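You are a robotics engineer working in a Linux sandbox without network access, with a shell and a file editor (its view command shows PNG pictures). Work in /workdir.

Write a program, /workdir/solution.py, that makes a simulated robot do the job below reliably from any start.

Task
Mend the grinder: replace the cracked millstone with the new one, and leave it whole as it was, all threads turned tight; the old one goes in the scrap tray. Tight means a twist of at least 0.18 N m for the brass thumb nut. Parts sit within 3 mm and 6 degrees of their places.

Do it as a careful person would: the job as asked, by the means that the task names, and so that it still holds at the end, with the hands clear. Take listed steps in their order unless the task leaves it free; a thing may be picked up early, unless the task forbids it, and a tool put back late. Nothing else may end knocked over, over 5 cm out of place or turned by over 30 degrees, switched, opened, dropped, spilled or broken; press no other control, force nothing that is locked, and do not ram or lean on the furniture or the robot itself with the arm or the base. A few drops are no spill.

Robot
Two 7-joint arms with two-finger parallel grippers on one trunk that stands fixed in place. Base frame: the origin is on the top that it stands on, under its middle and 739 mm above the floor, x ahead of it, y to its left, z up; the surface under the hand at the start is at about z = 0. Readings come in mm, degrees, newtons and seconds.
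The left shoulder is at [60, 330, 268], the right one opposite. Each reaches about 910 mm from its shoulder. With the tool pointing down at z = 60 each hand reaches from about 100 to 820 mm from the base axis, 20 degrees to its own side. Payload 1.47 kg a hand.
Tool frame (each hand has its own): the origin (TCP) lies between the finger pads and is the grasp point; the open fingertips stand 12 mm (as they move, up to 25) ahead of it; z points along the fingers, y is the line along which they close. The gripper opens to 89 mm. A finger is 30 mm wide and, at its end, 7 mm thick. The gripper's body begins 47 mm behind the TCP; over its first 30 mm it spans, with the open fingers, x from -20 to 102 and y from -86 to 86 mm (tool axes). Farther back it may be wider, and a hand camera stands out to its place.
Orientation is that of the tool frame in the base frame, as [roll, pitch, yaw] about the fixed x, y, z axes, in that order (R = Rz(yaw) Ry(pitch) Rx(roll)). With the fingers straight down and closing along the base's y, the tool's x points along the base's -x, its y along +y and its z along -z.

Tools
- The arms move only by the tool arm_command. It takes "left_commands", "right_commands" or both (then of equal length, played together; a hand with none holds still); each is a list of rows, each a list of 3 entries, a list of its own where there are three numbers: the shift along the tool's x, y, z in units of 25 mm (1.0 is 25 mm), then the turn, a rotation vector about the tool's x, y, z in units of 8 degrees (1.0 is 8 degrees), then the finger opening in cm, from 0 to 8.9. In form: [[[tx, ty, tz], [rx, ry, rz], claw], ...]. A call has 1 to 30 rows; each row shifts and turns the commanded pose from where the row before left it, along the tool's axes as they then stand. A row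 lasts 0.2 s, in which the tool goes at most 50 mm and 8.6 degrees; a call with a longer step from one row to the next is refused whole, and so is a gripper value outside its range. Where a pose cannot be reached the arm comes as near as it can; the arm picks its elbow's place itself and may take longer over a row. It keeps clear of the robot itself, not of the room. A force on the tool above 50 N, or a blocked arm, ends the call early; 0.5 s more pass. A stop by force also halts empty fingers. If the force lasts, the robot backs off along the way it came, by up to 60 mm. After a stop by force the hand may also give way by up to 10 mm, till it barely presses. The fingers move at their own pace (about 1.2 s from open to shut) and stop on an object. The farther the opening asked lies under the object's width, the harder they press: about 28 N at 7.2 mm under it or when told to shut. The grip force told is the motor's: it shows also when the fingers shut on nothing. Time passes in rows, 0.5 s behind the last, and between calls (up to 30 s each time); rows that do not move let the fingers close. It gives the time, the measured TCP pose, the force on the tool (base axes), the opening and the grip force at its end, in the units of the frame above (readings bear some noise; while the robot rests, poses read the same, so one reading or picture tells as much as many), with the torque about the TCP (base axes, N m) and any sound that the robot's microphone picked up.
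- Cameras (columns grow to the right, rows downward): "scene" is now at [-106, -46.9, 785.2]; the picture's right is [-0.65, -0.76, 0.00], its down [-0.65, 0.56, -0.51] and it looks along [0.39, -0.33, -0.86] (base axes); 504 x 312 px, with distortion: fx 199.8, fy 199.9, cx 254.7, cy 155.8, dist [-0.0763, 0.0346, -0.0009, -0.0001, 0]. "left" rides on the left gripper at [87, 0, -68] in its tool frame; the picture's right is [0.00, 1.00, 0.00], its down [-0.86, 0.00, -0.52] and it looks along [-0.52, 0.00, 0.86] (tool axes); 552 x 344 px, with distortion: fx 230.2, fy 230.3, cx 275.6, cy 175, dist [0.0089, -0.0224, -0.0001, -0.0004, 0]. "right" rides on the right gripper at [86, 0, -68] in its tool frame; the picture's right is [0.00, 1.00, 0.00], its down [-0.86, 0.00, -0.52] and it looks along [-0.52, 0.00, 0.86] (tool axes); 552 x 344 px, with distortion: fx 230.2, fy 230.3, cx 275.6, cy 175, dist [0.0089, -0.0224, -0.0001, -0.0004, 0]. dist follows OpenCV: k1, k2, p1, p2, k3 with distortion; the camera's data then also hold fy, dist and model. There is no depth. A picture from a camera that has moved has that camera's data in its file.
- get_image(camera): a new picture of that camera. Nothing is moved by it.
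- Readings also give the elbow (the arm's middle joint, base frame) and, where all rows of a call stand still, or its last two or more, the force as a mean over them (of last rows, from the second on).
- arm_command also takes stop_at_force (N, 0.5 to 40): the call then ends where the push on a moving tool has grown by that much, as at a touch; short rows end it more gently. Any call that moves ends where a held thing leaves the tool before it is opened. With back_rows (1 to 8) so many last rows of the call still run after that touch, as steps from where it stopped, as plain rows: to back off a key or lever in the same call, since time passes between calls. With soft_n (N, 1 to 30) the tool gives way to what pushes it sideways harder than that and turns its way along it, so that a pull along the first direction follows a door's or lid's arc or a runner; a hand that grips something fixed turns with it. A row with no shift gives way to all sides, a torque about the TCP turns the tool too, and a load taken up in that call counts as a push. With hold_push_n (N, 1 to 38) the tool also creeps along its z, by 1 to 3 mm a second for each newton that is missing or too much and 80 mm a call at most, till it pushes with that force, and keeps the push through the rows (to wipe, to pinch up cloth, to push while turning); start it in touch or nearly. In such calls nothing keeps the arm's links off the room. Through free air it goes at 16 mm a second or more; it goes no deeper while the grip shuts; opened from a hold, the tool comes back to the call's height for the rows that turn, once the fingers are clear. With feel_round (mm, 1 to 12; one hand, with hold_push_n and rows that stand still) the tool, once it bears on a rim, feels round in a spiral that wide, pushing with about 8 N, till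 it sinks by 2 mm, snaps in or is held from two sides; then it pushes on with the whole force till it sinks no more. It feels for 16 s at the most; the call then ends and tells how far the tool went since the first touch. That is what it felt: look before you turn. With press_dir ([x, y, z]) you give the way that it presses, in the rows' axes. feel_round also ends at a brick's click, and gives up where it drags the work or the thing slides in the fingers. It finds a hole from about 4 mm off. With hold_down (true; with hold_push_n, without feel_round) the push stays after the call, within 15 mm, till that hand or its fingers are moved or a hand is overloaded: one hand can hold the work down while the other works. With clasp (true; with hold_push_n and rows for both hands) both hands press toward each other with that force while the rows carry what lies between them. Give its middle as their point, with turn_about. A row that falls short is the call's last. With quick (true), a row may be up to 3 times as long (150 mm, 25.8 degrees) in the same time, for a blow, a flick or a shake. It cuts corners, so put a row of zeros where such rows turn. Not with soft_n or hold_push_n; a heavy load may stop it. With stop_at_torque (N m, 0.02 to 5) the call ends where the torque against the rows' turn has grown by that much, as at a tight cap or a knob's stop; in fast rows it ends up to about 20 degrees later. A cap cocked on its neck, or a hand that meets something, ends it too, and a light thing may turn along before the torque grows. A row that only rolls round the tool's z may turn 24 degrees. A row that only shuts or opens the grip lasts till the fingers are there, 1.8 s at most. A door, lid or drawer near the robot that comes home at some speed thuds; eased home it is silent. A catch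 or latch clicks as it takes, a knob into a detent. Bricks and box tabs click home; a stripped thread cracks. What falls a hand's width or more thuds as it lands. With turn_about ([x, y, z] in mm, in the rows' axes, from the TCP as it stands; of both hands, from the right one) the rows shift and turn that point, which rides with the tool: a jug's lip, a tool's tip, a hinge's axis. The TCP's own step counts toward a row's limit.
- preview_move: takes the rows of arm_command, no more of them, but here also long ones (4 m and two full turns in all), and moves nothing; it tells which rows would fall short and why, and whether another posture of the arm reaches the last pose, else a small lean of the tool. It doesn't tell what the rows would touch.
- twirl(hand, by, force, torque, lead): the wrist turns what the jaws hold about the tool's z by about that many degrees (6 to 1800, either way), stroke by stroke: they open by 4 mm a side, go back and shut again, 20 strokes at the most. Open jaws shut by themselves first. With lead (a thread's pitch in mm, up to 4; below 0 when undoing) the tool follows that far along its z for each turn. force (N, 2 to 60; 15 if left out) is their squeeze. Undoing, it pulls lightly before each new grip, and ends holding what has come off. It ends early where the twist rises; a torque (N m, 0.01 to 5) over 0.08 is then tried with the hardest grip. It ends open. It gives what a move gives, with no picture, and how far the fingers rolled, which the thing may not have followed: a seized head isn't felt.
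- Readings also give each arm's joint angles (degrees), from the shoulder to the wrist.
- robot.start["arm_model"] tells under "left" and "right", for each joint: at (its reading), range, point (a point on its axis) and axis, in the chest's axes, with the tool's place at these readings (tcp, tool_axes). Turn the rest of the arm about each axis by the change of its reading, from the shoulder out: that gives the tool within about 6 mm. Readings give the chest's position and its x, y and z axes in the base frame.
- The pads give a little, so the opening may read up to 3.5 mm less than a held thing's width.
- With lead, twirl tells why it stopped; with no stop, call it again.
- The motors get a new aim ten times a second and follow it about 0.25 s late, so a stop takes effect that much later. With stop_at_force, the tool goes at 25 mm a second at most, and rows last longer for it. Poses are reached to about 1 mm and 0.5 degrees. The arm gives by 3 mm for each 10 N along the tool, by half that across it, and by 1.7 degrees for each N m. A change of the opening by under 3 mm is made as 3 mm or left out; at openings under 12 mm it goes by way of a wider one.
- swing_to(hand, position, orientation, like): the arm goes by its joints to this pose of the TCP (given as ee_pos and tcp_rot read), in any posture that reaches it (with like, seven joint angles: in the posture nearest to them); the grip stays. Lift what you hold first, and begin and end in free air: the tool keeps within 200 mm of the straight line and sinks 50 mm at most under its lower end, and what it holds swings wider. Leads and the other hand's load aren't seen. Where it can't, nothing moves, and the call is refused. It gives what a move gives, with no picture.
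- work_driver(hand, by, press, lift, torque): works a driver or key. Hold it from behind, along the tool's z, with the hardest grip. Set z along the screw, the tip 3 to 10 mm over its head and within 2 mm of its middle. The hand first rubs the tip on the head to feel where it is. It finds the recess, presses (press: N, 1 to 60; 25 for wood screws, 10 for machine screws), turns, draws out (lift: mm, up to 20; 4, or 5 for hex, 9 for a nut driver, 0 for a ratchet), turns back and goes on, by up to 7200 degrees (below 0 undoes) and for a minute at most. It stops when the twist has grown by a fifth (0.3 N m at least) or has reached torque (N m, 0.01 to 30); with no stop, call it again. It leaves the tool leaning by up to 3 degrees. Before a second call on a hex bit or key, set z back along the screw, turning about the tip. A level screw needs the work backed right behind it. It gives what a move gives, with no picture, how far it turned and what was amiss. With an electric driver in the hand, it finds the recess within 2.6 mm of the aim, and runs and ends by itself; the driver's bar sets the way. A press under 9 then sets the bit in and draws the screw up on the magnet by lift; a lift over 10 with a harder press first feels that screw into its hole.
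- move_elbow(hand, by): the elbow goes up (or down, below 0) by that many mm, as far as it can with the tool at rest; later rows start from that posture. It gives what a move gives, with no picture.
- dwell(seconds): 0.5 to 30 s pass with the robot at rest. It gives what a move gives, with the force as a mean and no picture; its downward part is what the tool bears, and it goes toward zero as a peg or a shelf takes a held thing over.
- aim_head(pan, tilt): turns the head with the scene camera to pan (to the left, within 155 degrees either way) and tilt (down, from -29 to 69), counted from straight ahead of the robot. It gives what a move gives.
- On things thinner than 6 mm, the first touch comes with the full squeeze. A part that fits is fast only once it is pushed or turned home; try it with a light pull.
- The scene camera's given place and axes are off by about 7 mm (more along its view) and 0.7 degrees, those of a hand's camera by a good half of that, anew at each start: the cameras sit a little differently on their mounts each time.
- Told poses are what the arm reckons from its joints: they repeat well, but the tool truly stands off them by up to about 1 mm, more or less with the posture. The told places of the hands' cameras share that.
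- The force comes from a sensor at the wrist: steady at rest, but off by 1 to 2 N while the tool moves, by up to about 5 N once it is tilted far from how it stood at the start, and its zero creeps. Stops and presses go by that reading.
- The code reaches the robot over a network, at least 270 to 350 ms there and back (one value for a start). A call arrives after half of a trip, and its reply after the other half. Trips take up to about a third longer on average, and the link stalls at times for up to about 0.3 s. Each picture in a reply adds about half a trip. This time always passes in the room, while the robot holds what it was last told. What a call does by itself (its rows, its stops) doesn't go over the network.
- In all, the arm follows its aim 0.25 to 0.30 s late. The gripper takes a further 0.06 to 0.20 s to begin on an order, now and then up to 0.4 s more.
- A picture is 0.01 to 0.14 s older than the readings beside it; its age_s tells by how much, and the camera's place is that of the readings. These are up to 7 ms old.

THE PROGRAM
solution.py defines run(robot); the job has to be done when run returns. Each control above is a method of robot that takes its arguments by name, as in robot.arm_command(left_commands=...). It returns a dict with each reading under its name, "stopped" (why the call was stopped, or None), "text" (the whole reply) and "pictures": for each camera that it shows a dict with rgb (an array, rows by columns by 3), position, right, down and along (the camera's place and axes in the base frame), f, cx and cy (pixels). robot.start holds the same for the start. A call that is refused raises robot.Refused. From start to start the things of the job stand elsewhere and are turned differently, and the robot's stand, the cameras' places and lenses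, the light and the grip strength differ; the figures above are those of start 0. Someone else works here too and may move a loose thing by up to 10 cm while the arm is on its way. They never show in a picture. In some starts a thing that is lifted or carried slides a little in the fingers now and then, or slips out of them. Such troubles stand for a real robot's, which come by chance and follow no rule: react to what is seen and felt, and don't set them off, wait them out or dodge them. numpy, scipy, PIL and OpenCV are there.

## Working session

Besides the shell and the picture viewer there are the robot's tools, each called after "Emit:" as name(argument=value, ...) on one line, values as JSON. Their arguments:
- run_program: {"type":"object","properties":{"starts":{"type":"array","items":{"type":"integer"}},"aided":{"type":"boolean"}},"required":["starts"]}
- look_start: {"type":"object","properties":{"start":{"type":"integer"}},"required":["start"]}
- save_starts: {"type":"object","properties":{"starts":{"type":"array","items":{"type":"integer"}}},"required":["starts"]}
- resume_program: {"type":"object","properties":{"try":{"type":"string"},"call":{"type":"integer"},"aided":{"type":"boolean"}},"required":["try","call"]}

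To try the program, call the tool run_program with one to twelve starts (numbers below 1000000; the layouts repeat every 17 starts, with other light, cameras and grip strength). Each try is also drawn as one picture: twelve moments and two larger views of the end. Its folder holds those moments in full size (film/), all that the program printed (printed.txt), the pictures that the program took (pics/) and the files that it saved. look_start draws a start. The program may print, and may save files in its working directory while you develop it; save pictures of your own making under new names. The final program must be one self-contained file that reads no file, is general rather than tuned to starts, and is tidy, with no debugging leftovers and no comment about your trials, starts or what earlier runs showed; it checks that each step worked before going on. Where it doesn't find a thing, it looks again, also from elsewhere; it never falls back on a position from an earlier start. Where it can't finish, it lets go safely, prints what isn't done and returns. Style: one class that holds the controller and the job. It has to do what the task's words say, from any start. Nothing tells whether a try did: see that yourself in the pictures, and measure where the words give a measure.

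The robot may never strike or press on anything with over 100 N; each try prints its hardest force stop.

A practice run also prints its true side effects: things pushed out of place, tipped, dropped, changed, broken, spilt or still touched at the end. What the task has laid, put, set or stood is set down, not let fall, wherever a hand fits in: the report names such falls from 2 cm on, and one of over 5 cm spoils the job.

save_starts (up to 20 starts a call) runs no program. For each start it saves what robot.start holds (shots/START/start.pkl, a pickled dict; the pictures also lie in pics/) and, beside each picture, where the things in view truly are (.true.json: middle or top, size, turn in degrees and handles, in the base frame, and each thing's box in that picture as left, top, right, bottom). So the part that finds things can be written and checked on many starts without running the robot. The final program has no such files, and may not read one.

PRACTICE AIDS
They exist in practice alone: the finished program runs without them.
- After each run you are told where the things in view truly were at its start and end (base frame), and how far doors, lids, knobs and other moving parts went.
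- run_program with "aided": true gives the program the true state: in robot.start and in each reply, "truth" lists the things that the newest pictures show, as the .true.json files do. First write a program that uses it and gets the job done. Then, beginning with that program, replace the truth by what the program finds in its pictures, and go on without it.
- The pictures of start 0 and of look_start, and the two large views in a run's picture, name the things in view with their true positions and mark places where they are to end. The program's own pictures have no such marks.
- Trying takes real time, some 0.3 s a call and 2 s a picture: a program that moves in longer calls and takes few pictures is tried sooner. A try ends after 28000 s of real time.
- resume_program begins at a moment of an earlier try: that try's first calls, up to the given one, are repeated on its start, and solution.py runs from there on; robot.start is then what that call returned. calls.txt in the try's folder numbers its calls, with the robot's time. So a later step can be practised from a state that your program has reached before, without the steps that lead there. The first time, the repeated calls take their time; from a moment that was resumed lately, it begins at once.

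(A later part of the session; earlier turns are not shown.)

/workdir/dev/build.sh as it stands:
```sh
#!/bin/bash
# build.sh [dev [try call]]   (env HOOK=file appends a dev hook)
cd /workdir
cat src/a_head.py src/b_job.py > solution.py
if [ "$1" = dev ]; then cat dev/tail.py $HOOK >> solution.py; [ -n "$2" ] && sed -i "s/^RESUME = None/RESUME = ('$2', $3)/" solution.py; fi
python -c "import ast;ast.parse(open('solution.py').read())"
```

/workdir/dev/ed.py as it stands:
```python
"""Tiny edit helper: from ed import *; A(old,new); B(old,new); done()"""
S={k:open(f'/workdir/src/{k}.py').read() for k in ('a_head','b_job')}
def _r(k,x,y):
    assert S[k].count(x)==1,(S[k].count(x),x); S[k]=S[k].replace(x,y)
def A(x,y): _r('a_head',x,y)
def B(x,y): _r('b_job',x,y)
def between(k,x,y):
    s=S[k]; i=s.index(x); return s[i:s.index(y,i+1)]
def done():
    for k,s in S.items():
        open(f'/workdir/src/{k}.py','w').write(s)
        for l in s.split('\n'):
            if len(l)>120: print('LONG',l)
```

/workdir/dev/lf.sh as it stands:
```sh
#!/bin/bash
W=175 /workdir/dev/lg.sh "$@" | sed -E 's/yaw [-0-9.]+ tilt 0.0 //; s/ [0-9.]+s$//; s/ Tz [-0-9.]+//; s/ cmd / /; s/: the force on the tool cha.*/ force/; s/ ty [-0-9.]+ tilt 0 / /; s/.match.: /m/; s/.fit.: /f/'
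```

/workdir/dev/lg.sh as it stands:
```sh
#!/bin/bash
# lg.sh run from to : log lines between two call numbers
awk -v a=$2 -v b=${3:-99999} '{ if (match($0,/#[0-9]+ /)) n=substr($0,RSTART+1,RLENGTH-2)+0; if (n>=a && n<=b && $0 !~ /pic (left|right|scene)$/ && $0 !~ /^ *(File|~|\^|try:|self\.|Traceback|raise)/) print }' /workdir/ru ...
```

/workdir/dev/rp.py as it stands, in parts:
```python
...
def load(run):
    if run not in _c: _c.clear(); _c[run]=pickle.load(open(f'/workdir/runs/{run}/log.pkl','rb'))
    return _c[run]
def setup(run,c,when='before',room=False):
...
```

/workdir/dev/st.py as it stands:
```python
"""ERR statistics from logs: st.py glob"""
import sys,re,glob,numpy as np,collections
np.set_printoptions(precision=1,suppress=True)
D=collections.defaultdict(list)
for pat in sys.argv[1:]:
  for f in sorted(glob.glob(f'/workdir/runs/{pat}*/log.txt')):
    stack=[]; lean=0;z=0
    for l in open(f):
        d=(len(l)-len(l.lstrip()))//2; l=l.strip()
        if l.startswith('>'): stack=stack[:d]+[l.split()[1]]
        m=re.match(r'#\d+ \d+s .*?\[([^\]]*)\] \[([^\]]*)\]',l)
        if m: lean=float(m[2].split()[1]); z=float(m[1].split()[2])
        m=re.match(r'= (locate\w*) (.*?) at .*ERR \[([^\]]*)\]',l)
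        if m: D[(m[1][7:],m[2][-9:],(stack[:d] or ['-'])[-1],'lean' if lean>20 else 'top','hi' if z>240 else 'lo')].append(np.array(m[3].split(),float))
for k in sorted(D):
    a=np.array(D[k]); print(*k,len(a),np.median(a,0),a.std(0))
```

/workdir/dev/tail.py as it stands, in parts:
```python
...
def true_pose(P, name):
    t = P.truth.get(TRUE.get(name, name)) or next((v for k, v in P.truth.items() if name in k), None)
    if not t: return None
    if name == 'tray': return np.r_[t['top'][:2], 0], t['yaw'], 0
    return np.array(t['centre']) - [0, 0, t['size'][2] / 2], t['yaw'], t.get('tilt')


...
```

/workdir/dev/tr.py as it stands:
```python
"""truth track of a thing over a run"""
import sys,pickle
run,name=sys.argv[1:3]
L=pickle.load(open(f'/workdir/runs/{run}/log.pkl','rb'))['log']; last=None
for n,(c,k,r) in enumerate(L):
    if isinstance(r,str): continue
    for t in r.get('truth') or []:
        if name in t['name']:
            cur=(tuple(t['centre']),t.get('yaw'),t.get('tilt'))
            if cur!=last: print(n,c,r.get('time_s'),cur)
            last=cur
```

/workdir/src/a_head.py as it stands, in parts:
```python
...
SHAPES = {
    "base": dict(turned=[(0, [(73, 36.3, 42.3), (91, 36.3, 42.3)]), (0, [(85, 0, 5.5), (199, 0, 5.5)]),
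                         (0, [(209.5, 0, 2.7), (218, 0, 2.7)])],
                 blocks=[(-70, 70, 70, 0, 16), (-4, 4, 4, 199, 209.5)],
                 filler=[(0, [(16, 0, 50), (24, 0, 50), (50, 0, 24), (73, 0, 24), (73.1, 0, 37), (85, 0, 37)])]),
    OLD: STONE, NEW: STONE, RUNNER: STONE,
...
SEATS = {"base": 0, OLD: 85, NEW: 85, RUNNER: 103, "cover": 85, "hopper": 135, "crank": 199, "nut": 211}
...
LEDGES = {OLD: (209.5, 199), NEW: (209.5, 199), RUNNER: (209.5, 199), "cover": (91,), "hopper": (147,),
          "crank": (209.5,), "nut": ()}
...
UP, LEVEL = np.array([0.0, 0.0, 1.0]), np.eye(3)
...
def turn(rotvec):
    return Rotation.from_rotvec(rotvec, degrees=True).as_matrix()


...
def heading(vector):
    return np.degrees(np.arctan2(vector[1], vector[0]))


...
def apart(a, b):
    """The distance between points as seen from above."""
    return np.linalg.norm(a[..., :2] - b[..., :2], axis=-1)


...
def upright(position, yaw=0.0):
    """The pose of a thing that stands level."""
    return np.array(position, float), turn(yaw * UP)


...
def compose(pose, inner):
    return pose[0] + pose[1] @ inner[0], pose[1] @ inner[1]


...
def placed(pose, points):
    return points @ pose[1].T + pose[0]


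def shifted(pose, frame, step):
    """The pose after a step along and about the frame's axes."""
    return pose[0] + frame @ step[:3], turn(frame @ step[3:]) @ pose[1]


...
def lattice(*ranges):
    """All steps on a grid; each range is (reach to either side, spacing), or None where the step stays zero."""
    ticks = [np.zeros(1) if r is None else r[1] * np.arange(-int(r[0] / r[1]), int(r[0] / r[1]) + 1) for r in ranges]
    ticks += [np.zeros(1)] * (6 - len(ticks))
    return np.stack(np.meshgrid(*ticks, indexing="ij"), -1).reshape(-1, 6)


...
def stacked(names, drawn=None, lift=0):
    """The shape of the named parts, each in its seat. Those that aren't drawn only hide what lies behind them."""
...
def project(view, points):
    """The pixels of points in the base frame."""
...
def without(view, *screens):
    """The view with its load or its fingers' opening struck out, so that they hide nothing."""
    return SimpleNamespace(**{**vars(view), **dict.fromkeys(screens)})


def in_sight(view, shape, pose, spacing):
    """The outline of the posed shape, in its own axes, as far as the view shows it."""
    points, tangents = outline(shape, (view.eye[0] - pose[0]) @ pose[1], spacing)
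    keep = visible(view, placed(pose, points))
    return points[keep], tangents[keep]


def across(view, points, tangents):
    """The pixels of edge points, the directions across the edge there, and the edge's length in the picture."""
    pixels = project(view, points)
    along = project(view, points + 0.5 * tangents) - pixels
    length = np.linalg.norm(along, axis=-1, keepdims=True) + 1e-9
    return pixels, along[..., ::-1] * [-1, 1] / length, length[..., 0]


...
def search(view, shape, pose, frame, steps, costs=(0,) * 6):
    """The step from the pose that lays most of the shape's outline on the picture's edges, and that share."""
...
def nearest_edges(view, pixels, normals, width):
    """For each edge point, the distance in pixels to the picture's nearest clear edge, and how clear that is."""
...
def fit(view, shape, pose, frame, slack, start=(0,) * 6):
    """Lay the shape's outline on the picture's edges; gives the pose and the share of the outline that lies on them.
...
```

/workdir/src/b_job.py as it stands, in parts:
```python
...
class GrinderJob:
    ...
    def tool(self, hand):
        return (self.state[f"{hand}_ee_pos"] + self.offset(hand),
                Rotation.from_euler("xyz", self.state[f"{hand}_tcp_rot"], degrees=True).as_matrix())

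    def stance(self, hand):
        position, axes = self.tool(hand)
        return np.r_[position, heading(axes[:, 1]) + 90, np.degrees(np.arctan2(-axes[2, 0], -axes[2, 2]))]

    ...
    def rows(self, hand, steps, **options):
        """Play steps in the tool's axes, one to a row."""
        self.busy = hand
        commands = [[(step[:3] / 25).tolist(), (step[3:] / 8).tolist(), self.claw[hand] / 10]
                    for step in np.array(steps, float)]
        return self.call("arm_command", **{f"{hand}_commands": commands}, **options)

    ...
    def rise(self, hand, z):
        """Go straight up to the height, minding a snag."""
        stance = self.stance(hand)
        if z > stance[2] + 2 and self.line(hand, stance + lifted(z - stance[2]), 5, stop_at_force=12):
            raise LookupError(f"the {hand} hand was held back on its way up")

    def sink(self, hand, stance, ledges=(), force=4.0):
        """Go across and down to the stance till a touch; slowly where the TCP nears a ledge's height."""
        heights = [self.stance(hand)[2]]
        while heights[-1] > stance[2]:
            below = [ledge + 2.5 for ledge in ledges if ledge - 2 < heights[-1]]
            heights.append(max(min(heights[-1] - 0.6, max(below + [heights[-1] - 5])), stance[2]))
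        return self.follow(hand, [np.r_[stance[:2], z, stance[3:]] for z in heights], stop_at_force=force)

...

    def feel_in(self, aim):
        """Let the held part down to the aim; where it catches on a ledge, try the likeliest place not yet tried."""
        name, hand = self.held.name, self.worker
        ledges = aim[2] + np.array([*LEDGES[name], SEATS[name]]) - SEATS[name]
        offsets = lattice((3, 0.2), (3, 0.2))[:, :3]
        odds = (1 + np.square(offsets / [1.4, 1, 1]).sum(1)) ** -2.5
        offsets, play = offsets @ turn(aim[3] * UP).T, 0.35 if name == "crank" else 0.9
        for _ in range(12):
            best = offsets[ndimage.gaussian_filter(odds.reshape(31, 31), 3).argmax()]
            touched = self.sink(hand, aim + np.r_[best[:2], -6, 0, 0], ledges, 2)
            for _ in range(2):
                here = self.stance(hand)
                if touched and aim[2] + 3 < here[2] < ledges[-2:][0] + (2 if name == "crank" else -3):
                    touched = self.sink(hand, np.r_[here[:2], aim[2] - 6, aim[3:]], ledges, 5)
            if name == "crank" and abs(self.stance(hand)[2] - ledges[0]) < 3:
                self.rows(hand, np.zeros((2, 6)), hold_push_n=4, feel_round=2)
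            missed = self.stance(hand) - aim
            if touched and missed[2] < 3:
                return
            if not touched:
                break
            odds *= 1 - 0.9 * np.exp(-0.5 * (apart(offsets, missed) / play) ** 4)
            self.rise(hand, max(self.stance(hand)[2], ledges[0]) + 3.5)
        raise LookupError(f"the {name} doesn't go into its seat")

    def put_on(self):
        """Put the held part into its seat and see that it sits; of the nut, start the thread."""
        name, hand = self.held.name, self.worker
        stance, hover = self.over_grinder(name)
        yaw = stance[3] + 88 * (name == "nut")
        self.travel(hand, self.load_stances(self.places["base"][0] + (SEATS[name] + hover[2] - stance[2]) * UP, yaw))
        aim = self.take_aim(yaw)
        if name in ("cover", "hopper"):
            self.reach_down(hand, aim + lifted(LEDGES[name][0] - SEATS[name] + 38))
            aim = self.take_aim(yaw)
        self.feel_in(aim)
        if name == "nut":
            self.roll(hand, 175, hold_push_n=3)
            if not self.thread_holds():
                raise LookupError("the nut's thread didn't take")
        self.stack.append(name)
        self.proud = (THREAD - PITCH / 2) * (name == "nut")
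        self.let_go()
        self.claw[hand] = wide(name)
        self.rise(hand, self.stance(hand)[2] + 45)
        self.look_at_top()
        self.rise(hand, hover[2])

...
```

```bash
cd /workdir && dev/lf.sh 022_start5 108 165 | grep -v "n=1 "; python dev/tr.py 022_start5 hopper | tail -5;  python dev/tr.py 022_start5 cracked | tail -4
```

```text
 #109 237s r n=14 saf=12 [400. -139.6 99.5] [104.2 -0.3 -0.1] F [0.5 0.3 0.1] op 34.3 
 = locate crank at [399. -139.3 0. ] ERR [0.8 1.4 0. ] {'s': 0.81, 'f': 0.84}
> take_off hopper
 > approach 
 #111 241s r n=12 [199.2 -124.7 292.8] [56.1 37.9 0.5] F [0. -0.4 0.4] op 77.5 
 = locate_base base at [200.7 -122.1 -0.1] ERR [1.4 1.3 -0.1] {'s': 0.78, 'f': 0.6}
 #113 245s r n=12 saf=4.0 [200.7 -121.3 238.6] [56.1 38.1 -0.2] F [-0.2 0. 0.8] op 77.5 
 = locate_base base at [200.4 -122.9 -0.7] ERR [0.6 1.1 -0.7] {'s': 0.65, 'f': 0.71}
 = locate_top hopper at [200.2 -124.3 134.3] ERR [-0.7 0.5 -0.7] {'s': 0.91, 'f': 0.83}
 #115 249s r n=10 saf=4.0 [200.3 -123.9 193.9] [56.1 38.1 -0.2] F [0.2 -0.1 0.5] op 77.5 
 #117 256s r n=20 saf=12 [200.1 -124.6 290.3] [56.1 38.1 -0.1] F [0. -0.5 -0.6] op 56.7 
> park hopper
 > set_down 73.15137656261072 hopper
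 #118 260s r n=16 [191.4 75.9 155.9] [71.8 37.7 -0.1] F [-0.3 -0.4 0.6] op 4.3 STOP row 15 : the held thing left the tool
 !! set_down LookupError('the hopper slipped out of the fingers') 
> back_off 
> regain 
 > seek hopper 
 #120 265s r n=11 [188.4 56.3 270.6] [80.2 -19.1 -0. ] F [0.1 0.4 0.3] op 88.8 
 = mount right [83.9 2. -66.8] 0.79 {'s': 0.93, 'f': 0.75}
 = find hopper at [119. -54. 56.] yaw 180.0 tilt 180.0 ERR [55. 92.7 -231. ] {'s': 0.81}
> take_off cover
 > approach 
 #122 270s r n=11 [199.7 -122.2 282.8] [55.8 38.1 0.1] F [0.2 0. 0.4] op 88.8 
 = mount right [83.9 2. -66.8] 0.79 {'s': 1.0, 'f': 0.76}
 = locate_base base at [201.2 -121.8 0. ] ERR [1.9 1. 0. ] {'s': 0.64, 'f': 0.64}
 #124 276s r n=22 saf=4.0 [201.7 -121.4 180.5] [55.9 38.1 0.2] F [0. -0.1 0.6] op 88.8 
 = mount right [83.9 1.9 -68.5] 0.81 {'s': 1.0, 'f': 0.81}
 = locate_base base at [200.8 -122.8 0.3] ERR [0.9 0.8 0.3] {'s': 0.78, 'f': 0.72}
 = locate_top cover at [201.3 -122.2 85.3] ERR [0.9 0.2 0.3] {'s': 0.86, 'f': 0.77}
 #126 279s r n=11 saf=4.0 [201.4 -121.5 135.1] [56.2 38.1 -0.2] F [-0.2 -0.1 0.3] op 88.8 
 #128 288s r n=30 saf=12 [201.5 -121. 282.9] [56.2 38. -0.1] F [0.1 -0.3 -2.5] op 69.7 
> park cover
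 > set_down 73.15137656261072 cover
 #129 293s r n=16 [190.2 102.2 120.2] [73.3 38. 0. ] F [-0.3 0.1 -1.9] op 69.7 
 = locate_load cover at [189.3 99. 69.9] yaw 73.3 tilt 0.6 ERR [209.6 75. -15.1] {'s': 0.81, 'f': 0.79} off [29.2 -0.1 40.1] lean 37.8
 #131 296s r n=3 saf=8 [190.3 100.7 80.1] [73.2 37.7 0. ] F [-0.4 -0.5 -2.5] op 69.7 
 #132 300s r n=29 saf=2 [190.7 101.7 50.2] [73.2 37.7 0. ] F [-0.3 -0.3 -2.2] op 69.7 STOP row 14  force
 #134 305s r n=14 saf=12 [190.9 101.9 119.9] [73.2 37.7 0. ] F [0. -0.1 0.4] op 85.3 
 = locate cover at [189.6 100.7 0. ] ERR [210.8 75.6 -85. ] {'s': 0.88, 'f': 0.8}
> take_off runner stone
 > approach 
 #136 309s r n=9 [200.1 -121.9 263.9] [55.6 38.1 -0. ] F [-0.3 -0.1 0.2] op 78.3 
 = locate_base base at [199.8 -123.3 -0.3] ERR [-0.1 1.4 -0.3] {'s': 0.66, 'f': 0.6}
 #138 314s r n=19 saf=4.0 [199.7 -121.7 178.4] [56.3 38.2 0.1] F [-0.3 -0.2 0.3] op 78.3 
 = locate_base base at [200.7 -123. -0.6] ERR [0.7 0.8 -0.6] {'s': 0.76, 'f': 0.79}
 = locate_top runner stone at [201.2 -122.3 102.4] ERR [1.5 0.8 -0.6] {'s': 0.69, 'f': 0.68}
 #140 318s r n=11 saf=4.0 [201.9 -121.5 133.1] [56.3 37.8 -0. ] F [-0.4 -0.4 0.5] op 78.3 
 #142 326s r n=26 saf=12 [200.6 -123.6 262.2] [56.2 37.8 -0. ] F [-0.2 -0.1 -0.7] op 56.7 
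> park runner stone
 > set_down 120.23101324541469 runner stone
 #143 331s r n=18 [340.1 162.3 100.2] [120.2 37.7 -0.2] F [0.1 -0.3 -1.2] op 55.9 
 = locate_load runner stone at [339.6 161.3 69.9] yaw 120.2 tilt 0.5 ERR [177.1 -263.3 -33.1] {'s': 0.73, 'f': 0.74} off [18.7 -0.3 23.5] lean 37.0
 #145 334s r n=2 saf=8 [340.5 158.9 60.7] [120.1 37. 0. ] F [0.6 -0.2 -1. ] op 55.9 
 #146 337s r n=29 saf=2 [341.1 159.9 31. ] [120.1 37. -0.1] F [0. -0.1 0.7] op 55.9 STOP row 14  force
 #148 342s r n=14 saf=12 [340.5 159.9 100.7] [120.2 37.4 0.2] F [0.1 -0.1 0.2] op 71.6 
 = locate runner stone at [340.7 157.1 0. ] ERR [172.7 -262.1 -103. ] {'s': 0.88, 'f': 0.73}
> take_off cracked millstone
 > approach 
 #150 346s r n=13 [201.6 -124. 267.7] [56.1 38. 0.1] F [-0.2 -0.5 0.4] op 77.5 
 = locate_base base at [199.5 -122.8 0. ] ERR [0.2 2. 0. ] {'s': 0.69, 'f': 0.63}
 #152 352s r n=22 saf=4.0 [199.7 -120.7 166.6] [56.2 38.2 0. ] F [-0.3 -0.2 0.2] op 77.5 
 = locate_base base at [200.8 -123.1 -0.7] ERR [0.7 0.7 -0.7] {'s': 0.72, 'f': 0.8}
 = locate_top cracked millstone at [201.3 -122.1 84.3] {'s': 0.6, 'f': 0.79}
 #154 356s r n=11 saf=4.0 [201.5 -121.7 120.3] [56.1 37.7 -0.1] F [-0.1 -0.4 0.2] op 77.5 
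 #156 365s r n=30 saf=12 [202.3 -121. 268. ] [56.2 37.6 -0. ] F [-0.2 -0.3 -0.5] op 55.9 
> scrap cracked millstone
 > set_down 340.0 cracked millstone
 #157 368s r n=22 [309.6 -284.7 237.3] [9.4 38. 0.1] F [-0.3 -0.2 0.5] op 26.7 STOP row 13 : the held thing left the tool
 !! set_down LookupError('the cracked millstone slipped out of the fingers') 
> back_off 
> regain 
 > seek cracked millstone 
 #159 374s r n=11 [289. -285.1 270.8] [-0.1 -19.3 0.1] F [0.5 0.1 -0.2] op 88.8 
 = find cracked millstone at [-12.2 -399.6 28.7] yaw 108.0 tilt 90.0 {'s': 0.58}
> pick cracked millstone 
 > choose_grip cracked millstone 
 !! choose_grip RuntimeError('no hand has room to take the cracked millstone') 
> leave 
 > back_off 
 #162 380s r n=11 [342.2 -430.8 600.4] [-19.3 -30.9 -0.1] F [0.4 0.2 0.1] op 88.8 
23 arm_command 64.4 ((201.0, -124.0, 163.0), -45.0, 0)
27 arm_command 71.0 ((202.0, -124.0, 163.0), -45.0, 0)
28 arm_command 73.8 ((201.0, -124.0, 163.0), -45.0, 0)
116 arm_command 250.8 ((201.0, -123.0, 163.0), -45.0, 0)
117 arm_command 255.7 ((201.0, -124.0, 259.0), -45.0, 0)
```

```bash
cd /workdir && dev/lf.sh 022_start9 178 278 | grep -v "n=1 " | grep -v "saf=12" | cut -c1-150
```

```text
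> put_on new millstone
 #181 462s r n=19 [378.9 -287.5 285. ] [-20.1 37.8 -0. ] F [0.4 -1.7 -1.1] op 55.9 
 #182 467s r n=19 [201.1 -122.2 270. ] [55.8 37.7 0.2] F [-1.1 -1. -1.7] op 55.9 
 = locate_load new millstone at [202.4 -121.5 234.1] ERR [-0.2 -0.6 0.1] {'s': 0.61, 'f': 0.59} off [23.2 0.3 27. ] lean 37.8
 = locate_base base at [202.3 -120.9 0.5] ERR [1.9 0.9 0.5] {'s': 0.67, 'f': 0.74}
 > feel_in new millstone
 #184 471s r n=28 saf=2 [201.7 -122. 245.8] [56.3 37.7 -0.3] F [-0.5 -0.9 -0.2] op 55.9 STOP row 11  force
 #186 474s r n=26 saf=2 [201.9 -121.6 246. ] [55.7 37.7 0.2] F [-0.8 -0.6 -0.6] op 55.9 STOP row 8 : force
 #188 478s r n=26 saf=2 [200.8 -122.3 245.3] [55.8 38.3 0.2] F [-0.8 -1.5 -0.3] op 55.9 STOP row 8 : force
 #190 482s r n=26 saf=2 [201. -120.6 246.1] [56.3 37.7 -0.3] F [-0.6 -1.1 -0.6] op 55.9 STOP row 10  force
 #192 486s r n=26 saf=2 [200.1 -123.6 242.4] [55.8 37.5 -0.2] F [-0.9 -2.2 -2.3] op 55.9 STOP row 12  force
 #194 491s r n=26 saf=2 [199.9 -121.9 245.9] [55.8 37.9 -0.2] F [-1. -1.1 -0.6] op 55.9 STOP row 9 : force
 #196 495s r n=26 saf=2 [201.9 -122.8 245.1] [56.2 37.9 -0.2] F [-0.8 -1.6 -0.7] op 55.9 STOP row 10  force
 #198 497s r n=26 saf=2 [202.5 -120.9 248.8] [55.7 37.7 -0.2] F [-0.7 -1.2 -1.9] op 55.9 STOP row 3 : force
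 #200 502s r n=26 saf=2 [201.4 -123.4 244.7] [55.7 37.6 0.4] F [-1.1 -0.9 -1.7] op 55.9 STOP row 11  force
 #202 504s r n=26 saf=2 [202.2 -120.5 250.1] [55.8 38. -0.1] F [-1.6 -3. -2.7] op 55.9 STOP row 3 : force
 #204 508s r n=26 saf=2 [199.6 -121.5 246. ] [56.3 37.2 -0.1] F [-0.6 -0.8 -0.3] op 55.9 STOP row 11  force
 #206 513s r n=26 saf=2 [199.8 -123.3 238.5] [55.8 37.9 -0.2] F [-0.1 -1.1 -1.8] op 55.9 STOP row 14  force
 !! feel_in LookupError("the new millstone doesn't go into its seat") 
> back_off new millstone
> put_on new millstone
 #209 518s r n=3 [200.7 -121.6 268.8] [55.8 38. 0.2] F [-1. -0.8 -1.7] op 55.9 
 = locate_load new millstone at [202.3 -119.2 233.7] ERR [0.8 0.2 0.7] ty -170.0 tilt 1 {'s': 0.6, 'f': 0.68} off [24. 0. 25.8] lean 37.9
 = locate_base base at [201.8 -121.1 -0.1] ERR [1.5 1.2 -0.1] {'s': 0.66, 'f': 0.74}
 > feel_in new millstone
 #211 525s r n=28 saf=2 [200.7 -123.4 211.4] [55.8 38. -0.2] F [-0.7 -1.2 -1.7] op 55.9 STOP row 28  force
 #212 530s r n=28 saf=5 [200.9 -123.5 126.3] [55.9 37.7 0.2] F [-1.8 -3.7 -1. ] op 55.9 STOP row 20  force
 #213 533s r n=11 saf=5 [201.1 -123.5 121.6] [56. 37.8 -0.2] F [-2.8 -4.3 1.2] op 55.9 STOP row 7 : force
 = locate_base base at [202.2 -121.6 0.3] ERR [1.3 0.6 0.3] {'s': 0.71, 'f': 0.74}
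 = locate_top new millstone at [202.6 -120.7 85.3] ERR [1.4 0.2 0.3] {'s': 0.68, 'f': 0.82}
> pick runner stone 
 > choose_grip runner stone 
 = grip right [549.6 39.1 29.9 110. 38. ] 40 21
 #218 548s r n=14 [549. 39.5 98.5] [110. 38.1 -0.4] F [-0.6 -0.3 -1.4] op 77.5 
 #219 549s move_elbow r by=200 [549.3 39.3 98.7] [110.1 38.1 -0.3] F [-0.7 -0.3 -1. ] op 77.5 
 right hand out of reach, approached as far as the arm can: row 1
 = locate runner stone at [549.5 39.1 0. ] ERR [2.1 -0.2 0. ] {'s': 0.71, 'f': 0.82}
 #221 554s r n=15 saf=4.0 [549.8 39.6 30.4] [110. 37.8 0.1] F [-0.7 -0.1 -0.8] op 77.5 
 = locate runner stone at [552.5 35.5 0. ] ERR [-2.2 -1.8 0. ] {'s': 0.66, 'f': 0.63}
> put_on runner stone
 #226 567s r n=22 [202.1 -121.8 263.4] [55.9 38.3 0.1] F [-1.2 -1.1 -1.6] op 56.7 
 = locate_load runner stone at [203. -120.5 233.4] yaw 55.8 tilt 1.0 ERR [0.4 0.3 0.4] {'s': 0.76, 'f': 0.7} off [19.8 0.1 21.5] lean 38.7
 = locate_base base at [202.9 -119.9 1.2] ERR [3.1 0.9 1.2] {'s': 0.67, 'f': 0.69}
 > feel_in runner stone
 #228 571s r n=26 saf=2 [201.8 -121.1 239.5] [55.9 38.8 -0.4] F [-0.9 -1.2 -0.4] op 56.7 STOP row 13  force
 #230 576s r n=24 saf=2 [201.6 -123.1 238.9] [55.8 38.9 0.2] F [-0.9 -2.2 0.2] op 56.7 STOP row 11  force
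 #232 580s r n=24 saf=2 [201.6 -121.3 239.7] [55.8 38.8 0.2] F [-0.9 -1.3 -0.2] op 56.7 STOP row 10  force
 #234 582s r n=24 saf=2 [202.7 -121.2 242.4] [56.4 38.3 0.2] F [-1. -1.2 -1.7] op 56.7 STOP row 5 : force
 #236 586s r n=24 saf=2 [200.9 -121.8 239.6] [55.8 38.5 -0.4] F [-0.9 -0.9 -0.3] op 56.7 STOP row 9 : force
 #238 589s r n=24 saf=2 [201.7 -120.3 243.2] [55.8 38.7 0.2] F [-1.8 -3.4 -2. ] op 56.7 STOP row 3 : force
 #240 591s r n=24 saf=2 [202.7 -119.7 247.5] [55.9 38.9 -0. ] F [-2.6 -2.7 0.1] op 56.7 STOP row 2 : force
 #242 595s r n=25 saf=2 [202.8 -121.5 239.5] [55.9 38.9 -0. ] F [-0.8 -1.3 -0.2] op 56.7 STOP row 10  force
 #244 600s r n=24 saf=2 [199.7 -123. 238.4] [55.9 38.9 -0. ] F [-0.5 -1.5 -1.6] op 56.7 STOP row 12  force
 #246 604s r n=24 saf=2 [202.5 -122.8 238.6] [55.9 38.5 0. ] F [-0.4 -1.3 -0.6] op 56.7 STOP row 11  force
 #248 608s r n=24 saf=2 [200.4 -120.6 239.5] [55.9 39. -0. ] F [-1.3 -1.1 -0.1] op 56.7 STOP row 9 : force
 #250 611s r n=24 saf=2 [203.7 -121.1 243. ] [55.9 38.9 0. ] F [-1.4 -1.6 -1.9] op 56.7 STOP row 3 : force
 !! feel_in LookupError("the runner stone doesn't go into its seat") 
> back_off runner stone
> put_on runner stone
 #253 615s r n=3 [202. -121.2 263.6] [55.9 38.5 0. ] F [-0.9 -1.1 -1.9] op 56.7 
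 = locate_load runner stone at [203.8 -118.5 234.8] yaw 55.8 tilt 1.3 ERR [1.8 0.2 0.8] ty -44.0 tilt 2 {'s': 0.76, 'f': 0.71} off [20.5 -0.2 20.4] le
 = locate_base base at [202.8 -120.2 0.3] ERR [2.7 0.9 0.3] {'s': 0.68, 'f': 0.7}
 > feel_in runner stone
 #255 619s r n=26 saf=2 [201.2 -123.1 238.7] [55.9 38. 0. ] F [-0.3 -1.2 -0.2] op 56.7 STOP row 13  force
 #257 625s r n=24 saf=2 [200.9 -123.5 224.8] [55.9 38. -0. ] F [-0.7 -1.1 -1.7] op 56.7 STOP row 22  force
 #258 630s r n=28 saf=5 [201. -123.9 145.5] [55.9 38.1 0. ] F [-1.7 -3.8 -1. ] op 56.7 STOP row 19  force
 #259 633s r n=13 saf=5 [201.1 -123.8 132.7] [55.9 37.7 0. ] F [-2. -3.4 -2.1] op 56.7 STOP row 10  force
 = locate_base base at [202.3 -121.2 -0.2] ERR [1.7 0.8 -0.2] {'s': 0.74, 'f': 0.8}
 = locate_top runner stone at [202.8 -120.3 102.8] ERR [1.9 0.3 -0.2] {'s': 0.67, 'f': 0.79}
> pick cover 
 > choose_grip cover 
 = grip right [279.3 160. 49.6 100. 38. ] 40 21
 #264 646s r n=10 [279.1 161.8 121. ] [99.9 37.7 -0.3] F [-1.1 -0.2 -0.2] op 88.9 
 #265 648s move_elbow r by=200 [279.6 160.8 120.9] [100. 37.7 -0.2] F [-0.8 -0.2 -1. ] op 88.9 
 right hand out of reach, approached as far as the arm can: row 1
 = locate cover at [279.2 159.7 0. ] ERR [1.8 0.5 0. ] {'s': 0.74, 'f': 0.86}
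 #267 652s r n=16 saf=4.0 [279.5 159.9 49.8] [99.9 38. 0.2] F [-0.7 -0.3 -0.6] op 88.9 
 !! locate LookupError("the cover isn't where it was") {'s': 0.37, 'f': 0.65}
> back_off 
> regain 
 > seek cover 
 #271 660s r n=11 [282.9 141.1 270.5] [100. -18.9 -0.2] F [0.8 -1. 0.5] op 88.9 
 = find cover at [278. 157. 0.] ERR [-0.6 2.1 0. ] {'s': 0.87}
> pick cover 
 > choose_grip cover 
 = grip right [278. 157. 49.6 100. 38. ] 40 21
 #273 665s r n=11 [278.9 157.6 120.4] [99.7 38. 0. ] F [-0.9 -0.9 -0.6] op 88.9 
 = locate cover at [279.3 159.6 0. ] ERR [1.7 0.4 0. ] {'s': 0.68, 'f': 0.89}
 #275 670s r n=16 saf=4.0 [278.8 159.3 49.3] [100.3 38.1 -0. ] F [-0.9 -0.4 -0.6] op 88.9 
 !! locate LookupError("the cover isn't where it was") {'s': 0.45, 'f': 0.73}
> back_off 
> regain 
 > seek cover 
```

```bash
cd /workdir && export OMP_NUM_THREADS=1 OPENBLAS_NUM_THREADS=1 && cat > dev/x5.py <<'EOF'
"""free 6-dof fits of the grinder: tilt in the hand's yaw frame"""
exec(open('/workdir/dev/rp.py').read().split("if __name__")[0])
np.set_printoptions(precision=2)
import collections
for run in sys.argv[1:]:
    D=collections.defaultdict(list)
    for c in load(run)['ctx']:
        if c['fn']!='locate_base' or 'result' not in c: continue
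        j,v,r=setup(run,c); st=j.stance(j.worker); F=turn(st[3]*UP); o,A=c['result']; H=100
        drawn=['base']+['nut']*('nut' in j.stack and j.proud==0 and c['call']<20)
        p,s=fit(v,stacked(j.stack,drawn,-H),(o+H*UP,A),F,(3,3,3,2,2,2))
        u=p[1][:,2]@F; t=true_pose(r,'base')
        key=('top' if st[4]<20 else 'lean')+('+nut' if len(drawn)>1 else '' if st[4]<20 else ' hi' if st[2]>255 else ' lo')
        D[key].append(np.r_[np.degrees(u[:2]),p[0][2]-H])
    print(run,j.mounts[j.worker][0][0],round(j.mounts[j.worker][1],2))
    for k,a in D.items(): print('   ',k,len(a),np.median(a,0),np.std(a,0))
EOF
python dev/x5.py 022_start9 022_start0 022_start3 022_start4 > /tmp/a.txt & python dev/x5.py 022_start5 022_start8 022_start12 022_start14 019_start1 > /tmp/b.txt; wait; cat /tmp/a.txt /tmp/b.txt
```

```text
022_start9 [ 81.36   1.3  -58.15] 0.82
    top+nut 2 [-0.29 -0.52  1.32] [0.03 0.01 0.12]
    top 1 [-0.51 -0.5   2.59] [0. 0. 0.]
    lean hi 8 [-0.12 -0.23  0.61] [0.31 0.36 0.77]
    lean lo 6 [ 0.36 -0.05  0.39] [0.38 0.11 0.37]
022_start5 [ 83.94   1.93 -68.49] 0.81
    top+nut 2 [ 0.25 -0.5  -1.16] [0.02 0.01 0.31]
    top 1 [-0.11 -0.7   1.44] [0. 0. 0.]
    lean hi 4 [ 0.31 -0.59  0.91] [0.44 0.31 0.9 ]
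    lean lo 4 [ 0.37 -0.12 -0.4 ] [0.39 0.09 0.47]Traceback (most recent call last):
  File "/workdir/dev/x5.py", line 10, in <module>
    drawn=['base']+['nut']*('nut' in j.stack and j.proud==0 and c['call']<20)
                   ~~~~~~~^^~~~~~~~~~~~~~~~~~~~~~~~~~~~~~~~~~~~~~~~~~~~~~~~~~
TypeError: can't multiply sequence by non-int of type 'numpy.bool'
Traceback (most recent call last):
  File "/workdir/dev/x5.py", line 10, in <module>
    drawn=['base']+['nut']*('nut' in j.stack and j.proud==0 and c['call']<20)
                   ~~~~~~~^^~~~~~~~~~~~~~~~~~~~~~~~~~~~~~~~~~~~~~~~~~~~~~~~~~
TypeError: can't multiply sequence by non-int of type 'numpy.bool'
```

```bash
cd /workdir && export OMP_NUM_THREADS=1 OPENBLAS_NUM_THREADS=1 && cat > dev/x6.py <<'EOF'
"""Bundle: best mount (6 dof, + focal scale) from all pictures with true poses, finger edges left out."""
exec(open('/workdir/dev/rp.py').read().split("if __name__")[0])
np.set_printoptions(precision=2)
def items(run):
    out=[]
    for c in load(run)['ctx']:
        if c['fn'] not in ('locate_base','locate','locate_load','locate_top') or 'result' not in c or c['what'] in ('crank','tray'): continue
        j,v,r=setup(run,c); name=c['what']; t=true_pose(r,name)
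        if t is None or t[2] or np.linalg.norm(t[0]-c['result'][0])>5 or j.busy!=j.worker: continue
        shape=stacked(j.stack,['base']) if name=='base' else stacked(j.stack,[name],-SEATS[name]) if c['fn']=='locate_top' else SHAPES[name]
        if c['fn']=='locate_load': v=without(v,'load')
        p=c['result']; pts,tan=in_sight(v,shape,p,2.0); pix,nor,ln=across(v,placed(p,pts),tan@p[1].T); g,cl=nearest_edges(v,pix,nor,1.0)
        w=cl*np.minimum(ln,1)*(np.abs(g)<1.0); w*=min(1,40/w.sum())
        out.append(dict(v=v,P=placed((t[0],upright([0,0,0],heading(p[1][:,0]))[1]),pts),obs=pix+g[:,None]*nor,n=nor,w=np.sqrt(w),key=(c['fn'][7:],name[:5]),mount=j.mounts[j.worker][0]))
        v.rgb=v.edges=v.tints=None
    return out
from scipy.optimize import least_squares
for run in sys.argv[1:]:
    I=items(run); m0=I[-1]['mount']
    def res(x,fs=0):
        o=[]
        for i in I:
            v=copy.copy(i['v']); v.eye=compose(v.tool,shifted(m0,m0[1],x[:6])); v.f*=1+fs*x[9]/100; v.fy*=1+fs*x[9]/100
            o.append(((project(v,i['P']+x[6:9])-i['obs'])*i['n']).sum(1)*i['w'])
        return np.concatenate(o+[x[6:9]*3,x[9:]*.1])
    for fs in (0,1):
        r=least_squares(res,np.zeros(10),args=(fs,),loss='soft_l1'); x=r.x
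        print(run,len(I),'shift(cam axes)',x[:3],'rot',x[3:6],'world',x[6:9],'f%',round(x[9],2),'rms',round(np.sqrt((res(np.zeros(10))**2).mean()),3),round(np.sqrt((r.fun**2).mean()),3),flush=True)
EOF
python dev/x6.py 022_start9 022_start0 022_start3 022_start4 > /tmp/a.txt & python dev/x6.py 022_start5 022_start8 022_start12 022_start14 019_start1 > /tmp/b.txt; wait; cat /tmp/a.txt /tmp/b.txt
```

```text
022_start9 55 shift(cam axes) [0.02 0.1  1.15] rot [-0.32  0.29  0.08] world [0.21 0.29 0.75] f% 0.0 rms 0.765 0.439
022_start9 55 shift(cam axes) [ 0.01 -0.1   2.31] rot [-0.48  0.29  0.08] world [0.2  0.3  0.84] f% -1.24 rms 0.765 0.433
022_start0 67 shift(cam axes) [-1.    0.52 -0.4 ] rot [ 0.19  0.6  -0.37] world [ 0.1   0.09 -0.04] f% 0.0 rms 0.465 0.401
022_start0 67 shift(cam axes) [-0.98  0.39  0.39] rot [ 0.07  0.6  -0.37] world [0.08 0.07 0.05] f% -0.81 rms 0.465 0.397
022_start3 64 shift(cam axes) [-0.31  0.78  0.26] rot [-0.23  0.03  0.02] world [-0.16  0.16  0.88] f% 0.0 rms 0.474 0.317
022_start3 64 shift(cam axes) [-0.31  0.54  1.16] rot [-0.37  0.03  0.02] world [-0.17  0.15  0.91] f% -0.85 rms 0.474 0.314
022_start4 65 shift(cam axes) [ 0.6   0.85 -0.23] rot [ 0.07 -0.29  0.21] world [-0.12 -0.19  0.49] f% 0.0 rms 0.383 0.353
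022_start4 65 shift(cam axes) [0.61 0.72 0.19] rot [-0.   -0.3   0.21] world [-0.12 -0.2   0.5 ] f% -0.41 rms 0.383 0.352
022_start5 17 shift(cam axes) [-0.33  1.86  1.21] rot [0.32 0.32 0.23] world [-0.58 -0.1   0.82] f% 0.0 rms 0.666 0.304
022_start5 17 shift(cam axes) [-0.32  1.32  2.46] rot [0.07 0.31 0.23] world [-0.6  -0.13  0.84] f% -1.18 rms 0.666 0.301
022_start8 65 shift(cam axes) [0.01 0.86 0.3 ] rot [-0.07 -0.01  0.01] world [-0.19 -0.88  1.07] f% 0.0 rms 0.644 0.4
022_start8 65 shift(cam axes) [-0.    0.55  1.32] rot [-0.25 -0.    0.  ] world [-0.22 -0.85  1.12] f% -1.04 rms 0.644 0.394
022_start12 64 shift(cam axes) [-0.46  0.9  -0.28] rot [ 0.02  0.13 -0.13] world [-1.32 -0.53  0.84] f% 0.0 rms 0.692 0.312
022_start12 64 shift(cam axes) [-0.46  0.77  0.22] rot [-0.05  0.13 -0.12] world [-1.33 -0.52  0.86] f% -0.47 rms 0.692 0.311
022_start14 66 shift(cam axes) [ 0.77  0.15 -0.93] rot [-0.34 -0.25  0.24] world [-0.    0.12  0.55] f% 0.0 rms 0.439 0.31
022_start14 66 shift(cam axes) [ 0.77  0.05 -0.59] rot [-0.39 -0.25  0.24] world [-0.01  0.12  0.55] f% -0.31 rms 0.439 0.31
019_start1 71 shift(cam axes) [-1.98  0.37  0.45] rot [ 0.17  0.71 -0.27] world [-0.36  0.19 -0.18] f% 0.0 rms 0.415 0.328
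019_start1 71 shift(cam axes) [-1.92  0.08  1.63] rot [-0.01  0.69 -0.26] world [-0.37  0.18 -0.11] f% -1.14 rms 0.415 0.322
```

```bash
cd /workdir && cat > dev/fi.py <<'EOF'
"""feel_in summary: per run and part, the stop heights"""
import sys,re,glob
for pat in sys.argv[1:]:
  for f in sorted(glob.glob(f'/workdir/runs/{pat}*/log.txt')):
    out=[]; on=None
    for l in open(f):
        d=len(l)-len(l.lstrip()); l=l.strip()
        if l.startswith('> feel_in'): on=d; out.append(l.split()[2][:4]+':'); continue
        if on is not None and d<=on: on=None
        if on is not None and l.startswith('#') and 'force=12' not in l:
            m=re.search(r'\[([^\]]*)\]',l); z=float(m[1].split()[2])
            out[-1]+=('F' if 'feel_round' in l else '+' if 'force=5' in l or 'force=6' in l else ' ')+f'{z:.0f}'
    print(f.split('/')[-2],' | '.join(out)[:330])
EOF
python dev/fi.py 022; grep -h -A1 "feel_round" runs/022*/log.txt | grep -v "^--" | cut -c1-330 | head -8; python dev/st.py 022 | grep -E "put_on|pick"
```

```text
022_start0 new: 235 202 121 | runn: 213 134 | cove: 135 | hopp: 195 | cran: 226 | nut: 245
022_start12 new: 212 121 | runn: 216 132 | cove: 135 | hopp: 206 206 206 194 | cran: 237+236+236F226 | nut: 244
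022_start14 new: 246 235 246 232+157+123 | runn: 239 240 241 239 228 241 240 207 134 | cove: 136 | hopp: 196 | cran: 238+237+237F227 | nut: 244
022_start3 new: 244 245 235 245 246 245 204 121 | runn: 229 239 240 207 133 | cove: 135 | hopp: 194 | cran: 244 238+237+236F226 | nut: 246
022_start4 new: 213 121 | runn: 217 135 | cove: 135 | hopp: 195 | cran: 236+226 | nut: 246 | nut: 246
022_start5 
022_start8 new: 231+156+120 | runn: 215 132 | cove: 135 | hopp: 206 193 | cran: 226 | nut: 243
022_start9 new: 246 246 245 246 242 246 245 249 245 250 246 238 | new: 211+126+122 | runn: 240 239 240 242 240 243 248 240 238 239 240 243 | runn: 239 225+146+133
    #249 622s cmd l n=2 hold_push_n=4 feel_round=2 [154.5 171.3 226.1] [90.  -0.1  0.2] F [-0.6 -0.4  1.3] Tz 0.01 op 19.2 STOP stopped in row 2 (left hand): it sank and bears again, or is
         left joints allow a turn about the tool's z of: [360.0, -50.0] | the left tool went since the first touch: [-0.9, -0.1, -10.2]
    #257 680s cmd r n=2 hold_push_n=4 feel_round=2 [ 201.7 -122.9  226.8] [136.1  -0.1   0.2] F [ 0.1 -0.5  0.3] Tz 0.0 op 19.2 STOP stopped in row 2 (right hand): it sank and bears again, or i
         right joints allow a turn about the tool's z of: [310.0, -170.0] | the right tool went since the first touch: [-0.6, -0.4, -10.2]
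    #266 680s cmd r n=2 hold_push_n=4 feel_round=2 [ 200.  -192.8  226.3] [135.    0.4   0.4] F [-0.1 -0.5  0.9] Tz -0.03 op 18.8 STOP stopped in row 2 (right hand): it sank and bears again, or i
         right joints allow a turn about the tool's z of: [250.0, -170.0] | the right tool went since the first touch: [-0.4, -0.8, -10.2]
 cover pick lean lo 24 [1.5 0.4 0. ] [1.1 0.5 0. ]
 crank pick top lo 12 [0.9 0.5 0. ] [0.6 0.7 0. ]
 hopper pick lean lo 12 [-0.7  0.3  0. ] [1.1 0.6 0. ]
 millstone pick lean lo 17 [ 0.7 -0.2  0. ] [1.2 0.7 0. ]
 millstone pick top lo 2 [1.1 0.8 0. ] [0.1 0.4 0. ]
 ner stone pick lean lo 14 [ 0.4 -0.1  0. ] [1.1 0.7 0. ]
 nut pick top lo 12 [0.9 0.1 0. ] [0.8 0.6 0. ]
base base put_on lean hi 36 [0.8 0.2 0.1] [1.2 0.9 0.4]
base base put_on lean lo 30 [ 0.4 -0.2 -0.2] [0.9 0.7 0.4]
base base put_on top hi 25 [0.4 0.3 0.6] [1.  0.7 0.4]
load cover put_on lean hi 6 [-0.5 -0.4 -0.2] [0.6 0.6 0.3]
load cover put_on lean lo 6 [-0.9 -0.1 -0.2] [0.8 0.7 0.4]
load crank put_on top hi 6 [0.4 0.4 0. ] [0.4 0.5 0.5]
load hopper put_on lean hi 12 [-0.2 -0.1 -0.3] [0.8 0.6 0.5]
load millstone put_on lean hi 8 [ 0.4 -0.2  0.2] [0.5 0.6 0.4]
load ner stone put_on lean hi 8 [ 0.4  0.2 -0.1] [0.7 0.5 0.5]
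load nut put_on top hi 7 [ 0.3 -0.2 -0.2] [0.6 0.4 0.4]
top cover put_on lean hi 12 [ 0.8 -0.6  0.1] [0.9 0.8 0.5]
top cover put_on lean lo 6 [ 0.1 -0.3 -0.3] [0.6 0.6 0.2]
top crank put_on top hi 6 [ 1.4  0.  -0.3] [0.7 0.9 0.4]
top hopper put_on lean hi 2 [-1.3  0.4 -0.4] [0.1 0.2 0.2]
top hopper put_on lean lo 4 [-0.2 -0.6 -0.2] [0.7 0.4 0.3]
top millstone put_on lean lo 7 [ 0.   0.1 -0.3] [1.6 0.8 0.5]
top ner stone put_on lean lo 7 [-0.1  0.1 -0.1] [1.4 0.9 0.2]
top nut put_on top hi 6 [ 0.8  0.  -0.9] [1.1 0.6 1.1]
```

```bash
cd /workdir && export OMP_NUM_THREADS=1 OPENBLAS_NUM_THREADS=1 && PYTHONPATH=dev python - <<'EOF'
from ed import *
B(between('b_job','    def feel_in(self, aim):','    def put_on(self):'),'''    def work_down(self, aim, ledges):
        """Get a part on that stops short of the aim: with a firmer push, and on the spindle's steps by feeling round."""
        hand, slender = self.worker, self.held.name not in ("cover", "hopper")
        for _ in range(3):
            here = self.stance(hand)
            if not aim[2] + 3 < here[2] < ledges[0] + (3 if slender else -3):
                return
            self.sink(hand, np.r_[here[:2], aim[2] - 6, aim[3:]], ledges, 5)
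            if slender and np.abs(self.stance(hand)[2] - ledges[:-1]).min() < 3:
                self.rows(hand, np.zeros((2, 6)), hold_push_n=4, feel_round=3, press_dir=list(-self.tool(hand)[1][2]))

    def feel_in(self, aim):
        """Let the held part down to the aim; where it stays on a ledge, try the likeliest place not yet tried."""
        name, hand = self.held.name, self.worker
        ledges = aim[2] + np.array([*LEDGES[name], SEATS[name]]) - SEATS[name]
        offsets = lattice((3, 0.2), (3, 0.2))[:, :3]
        odds = (1 + np.square(offsets / [1.6, 1, 1]).sum(1)) ** -2.5
        offsets = offsets @ turn(aim[3] * UP).T
        for _ in range(12):
            best = offsets[ndimage.gaussian_filter(odds.reshape(31, 31), 3).argmax()]
            if not self.sink(hand, aim + np.r_[best[:2], -6, 0, 0], ledges, 2):
                break
            self.work_down(aim, ledges)
            missed = self.stance(hand) - aim
            if missed[2] < 3:
                return
            odds *= 1 - 0.9 * np.exp(-0.5 * apart(offsets, missed) ** 4)
            self.rise(hand, max(self.stance(hand)[2], ledges[0]) + 3.5)
        raise LookupError(f"the {name} doesn't go into its seat")

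''')
done()
EOF
python dev/rp.py 2 022_start9:266,268,276 022_start5:121,160; dev/build.sh dev 022_start9 183
```

```text
LONG         """Get a part on that stops short of the aim: with a firmer push, and on the spindle's steps by feeling round."""
```

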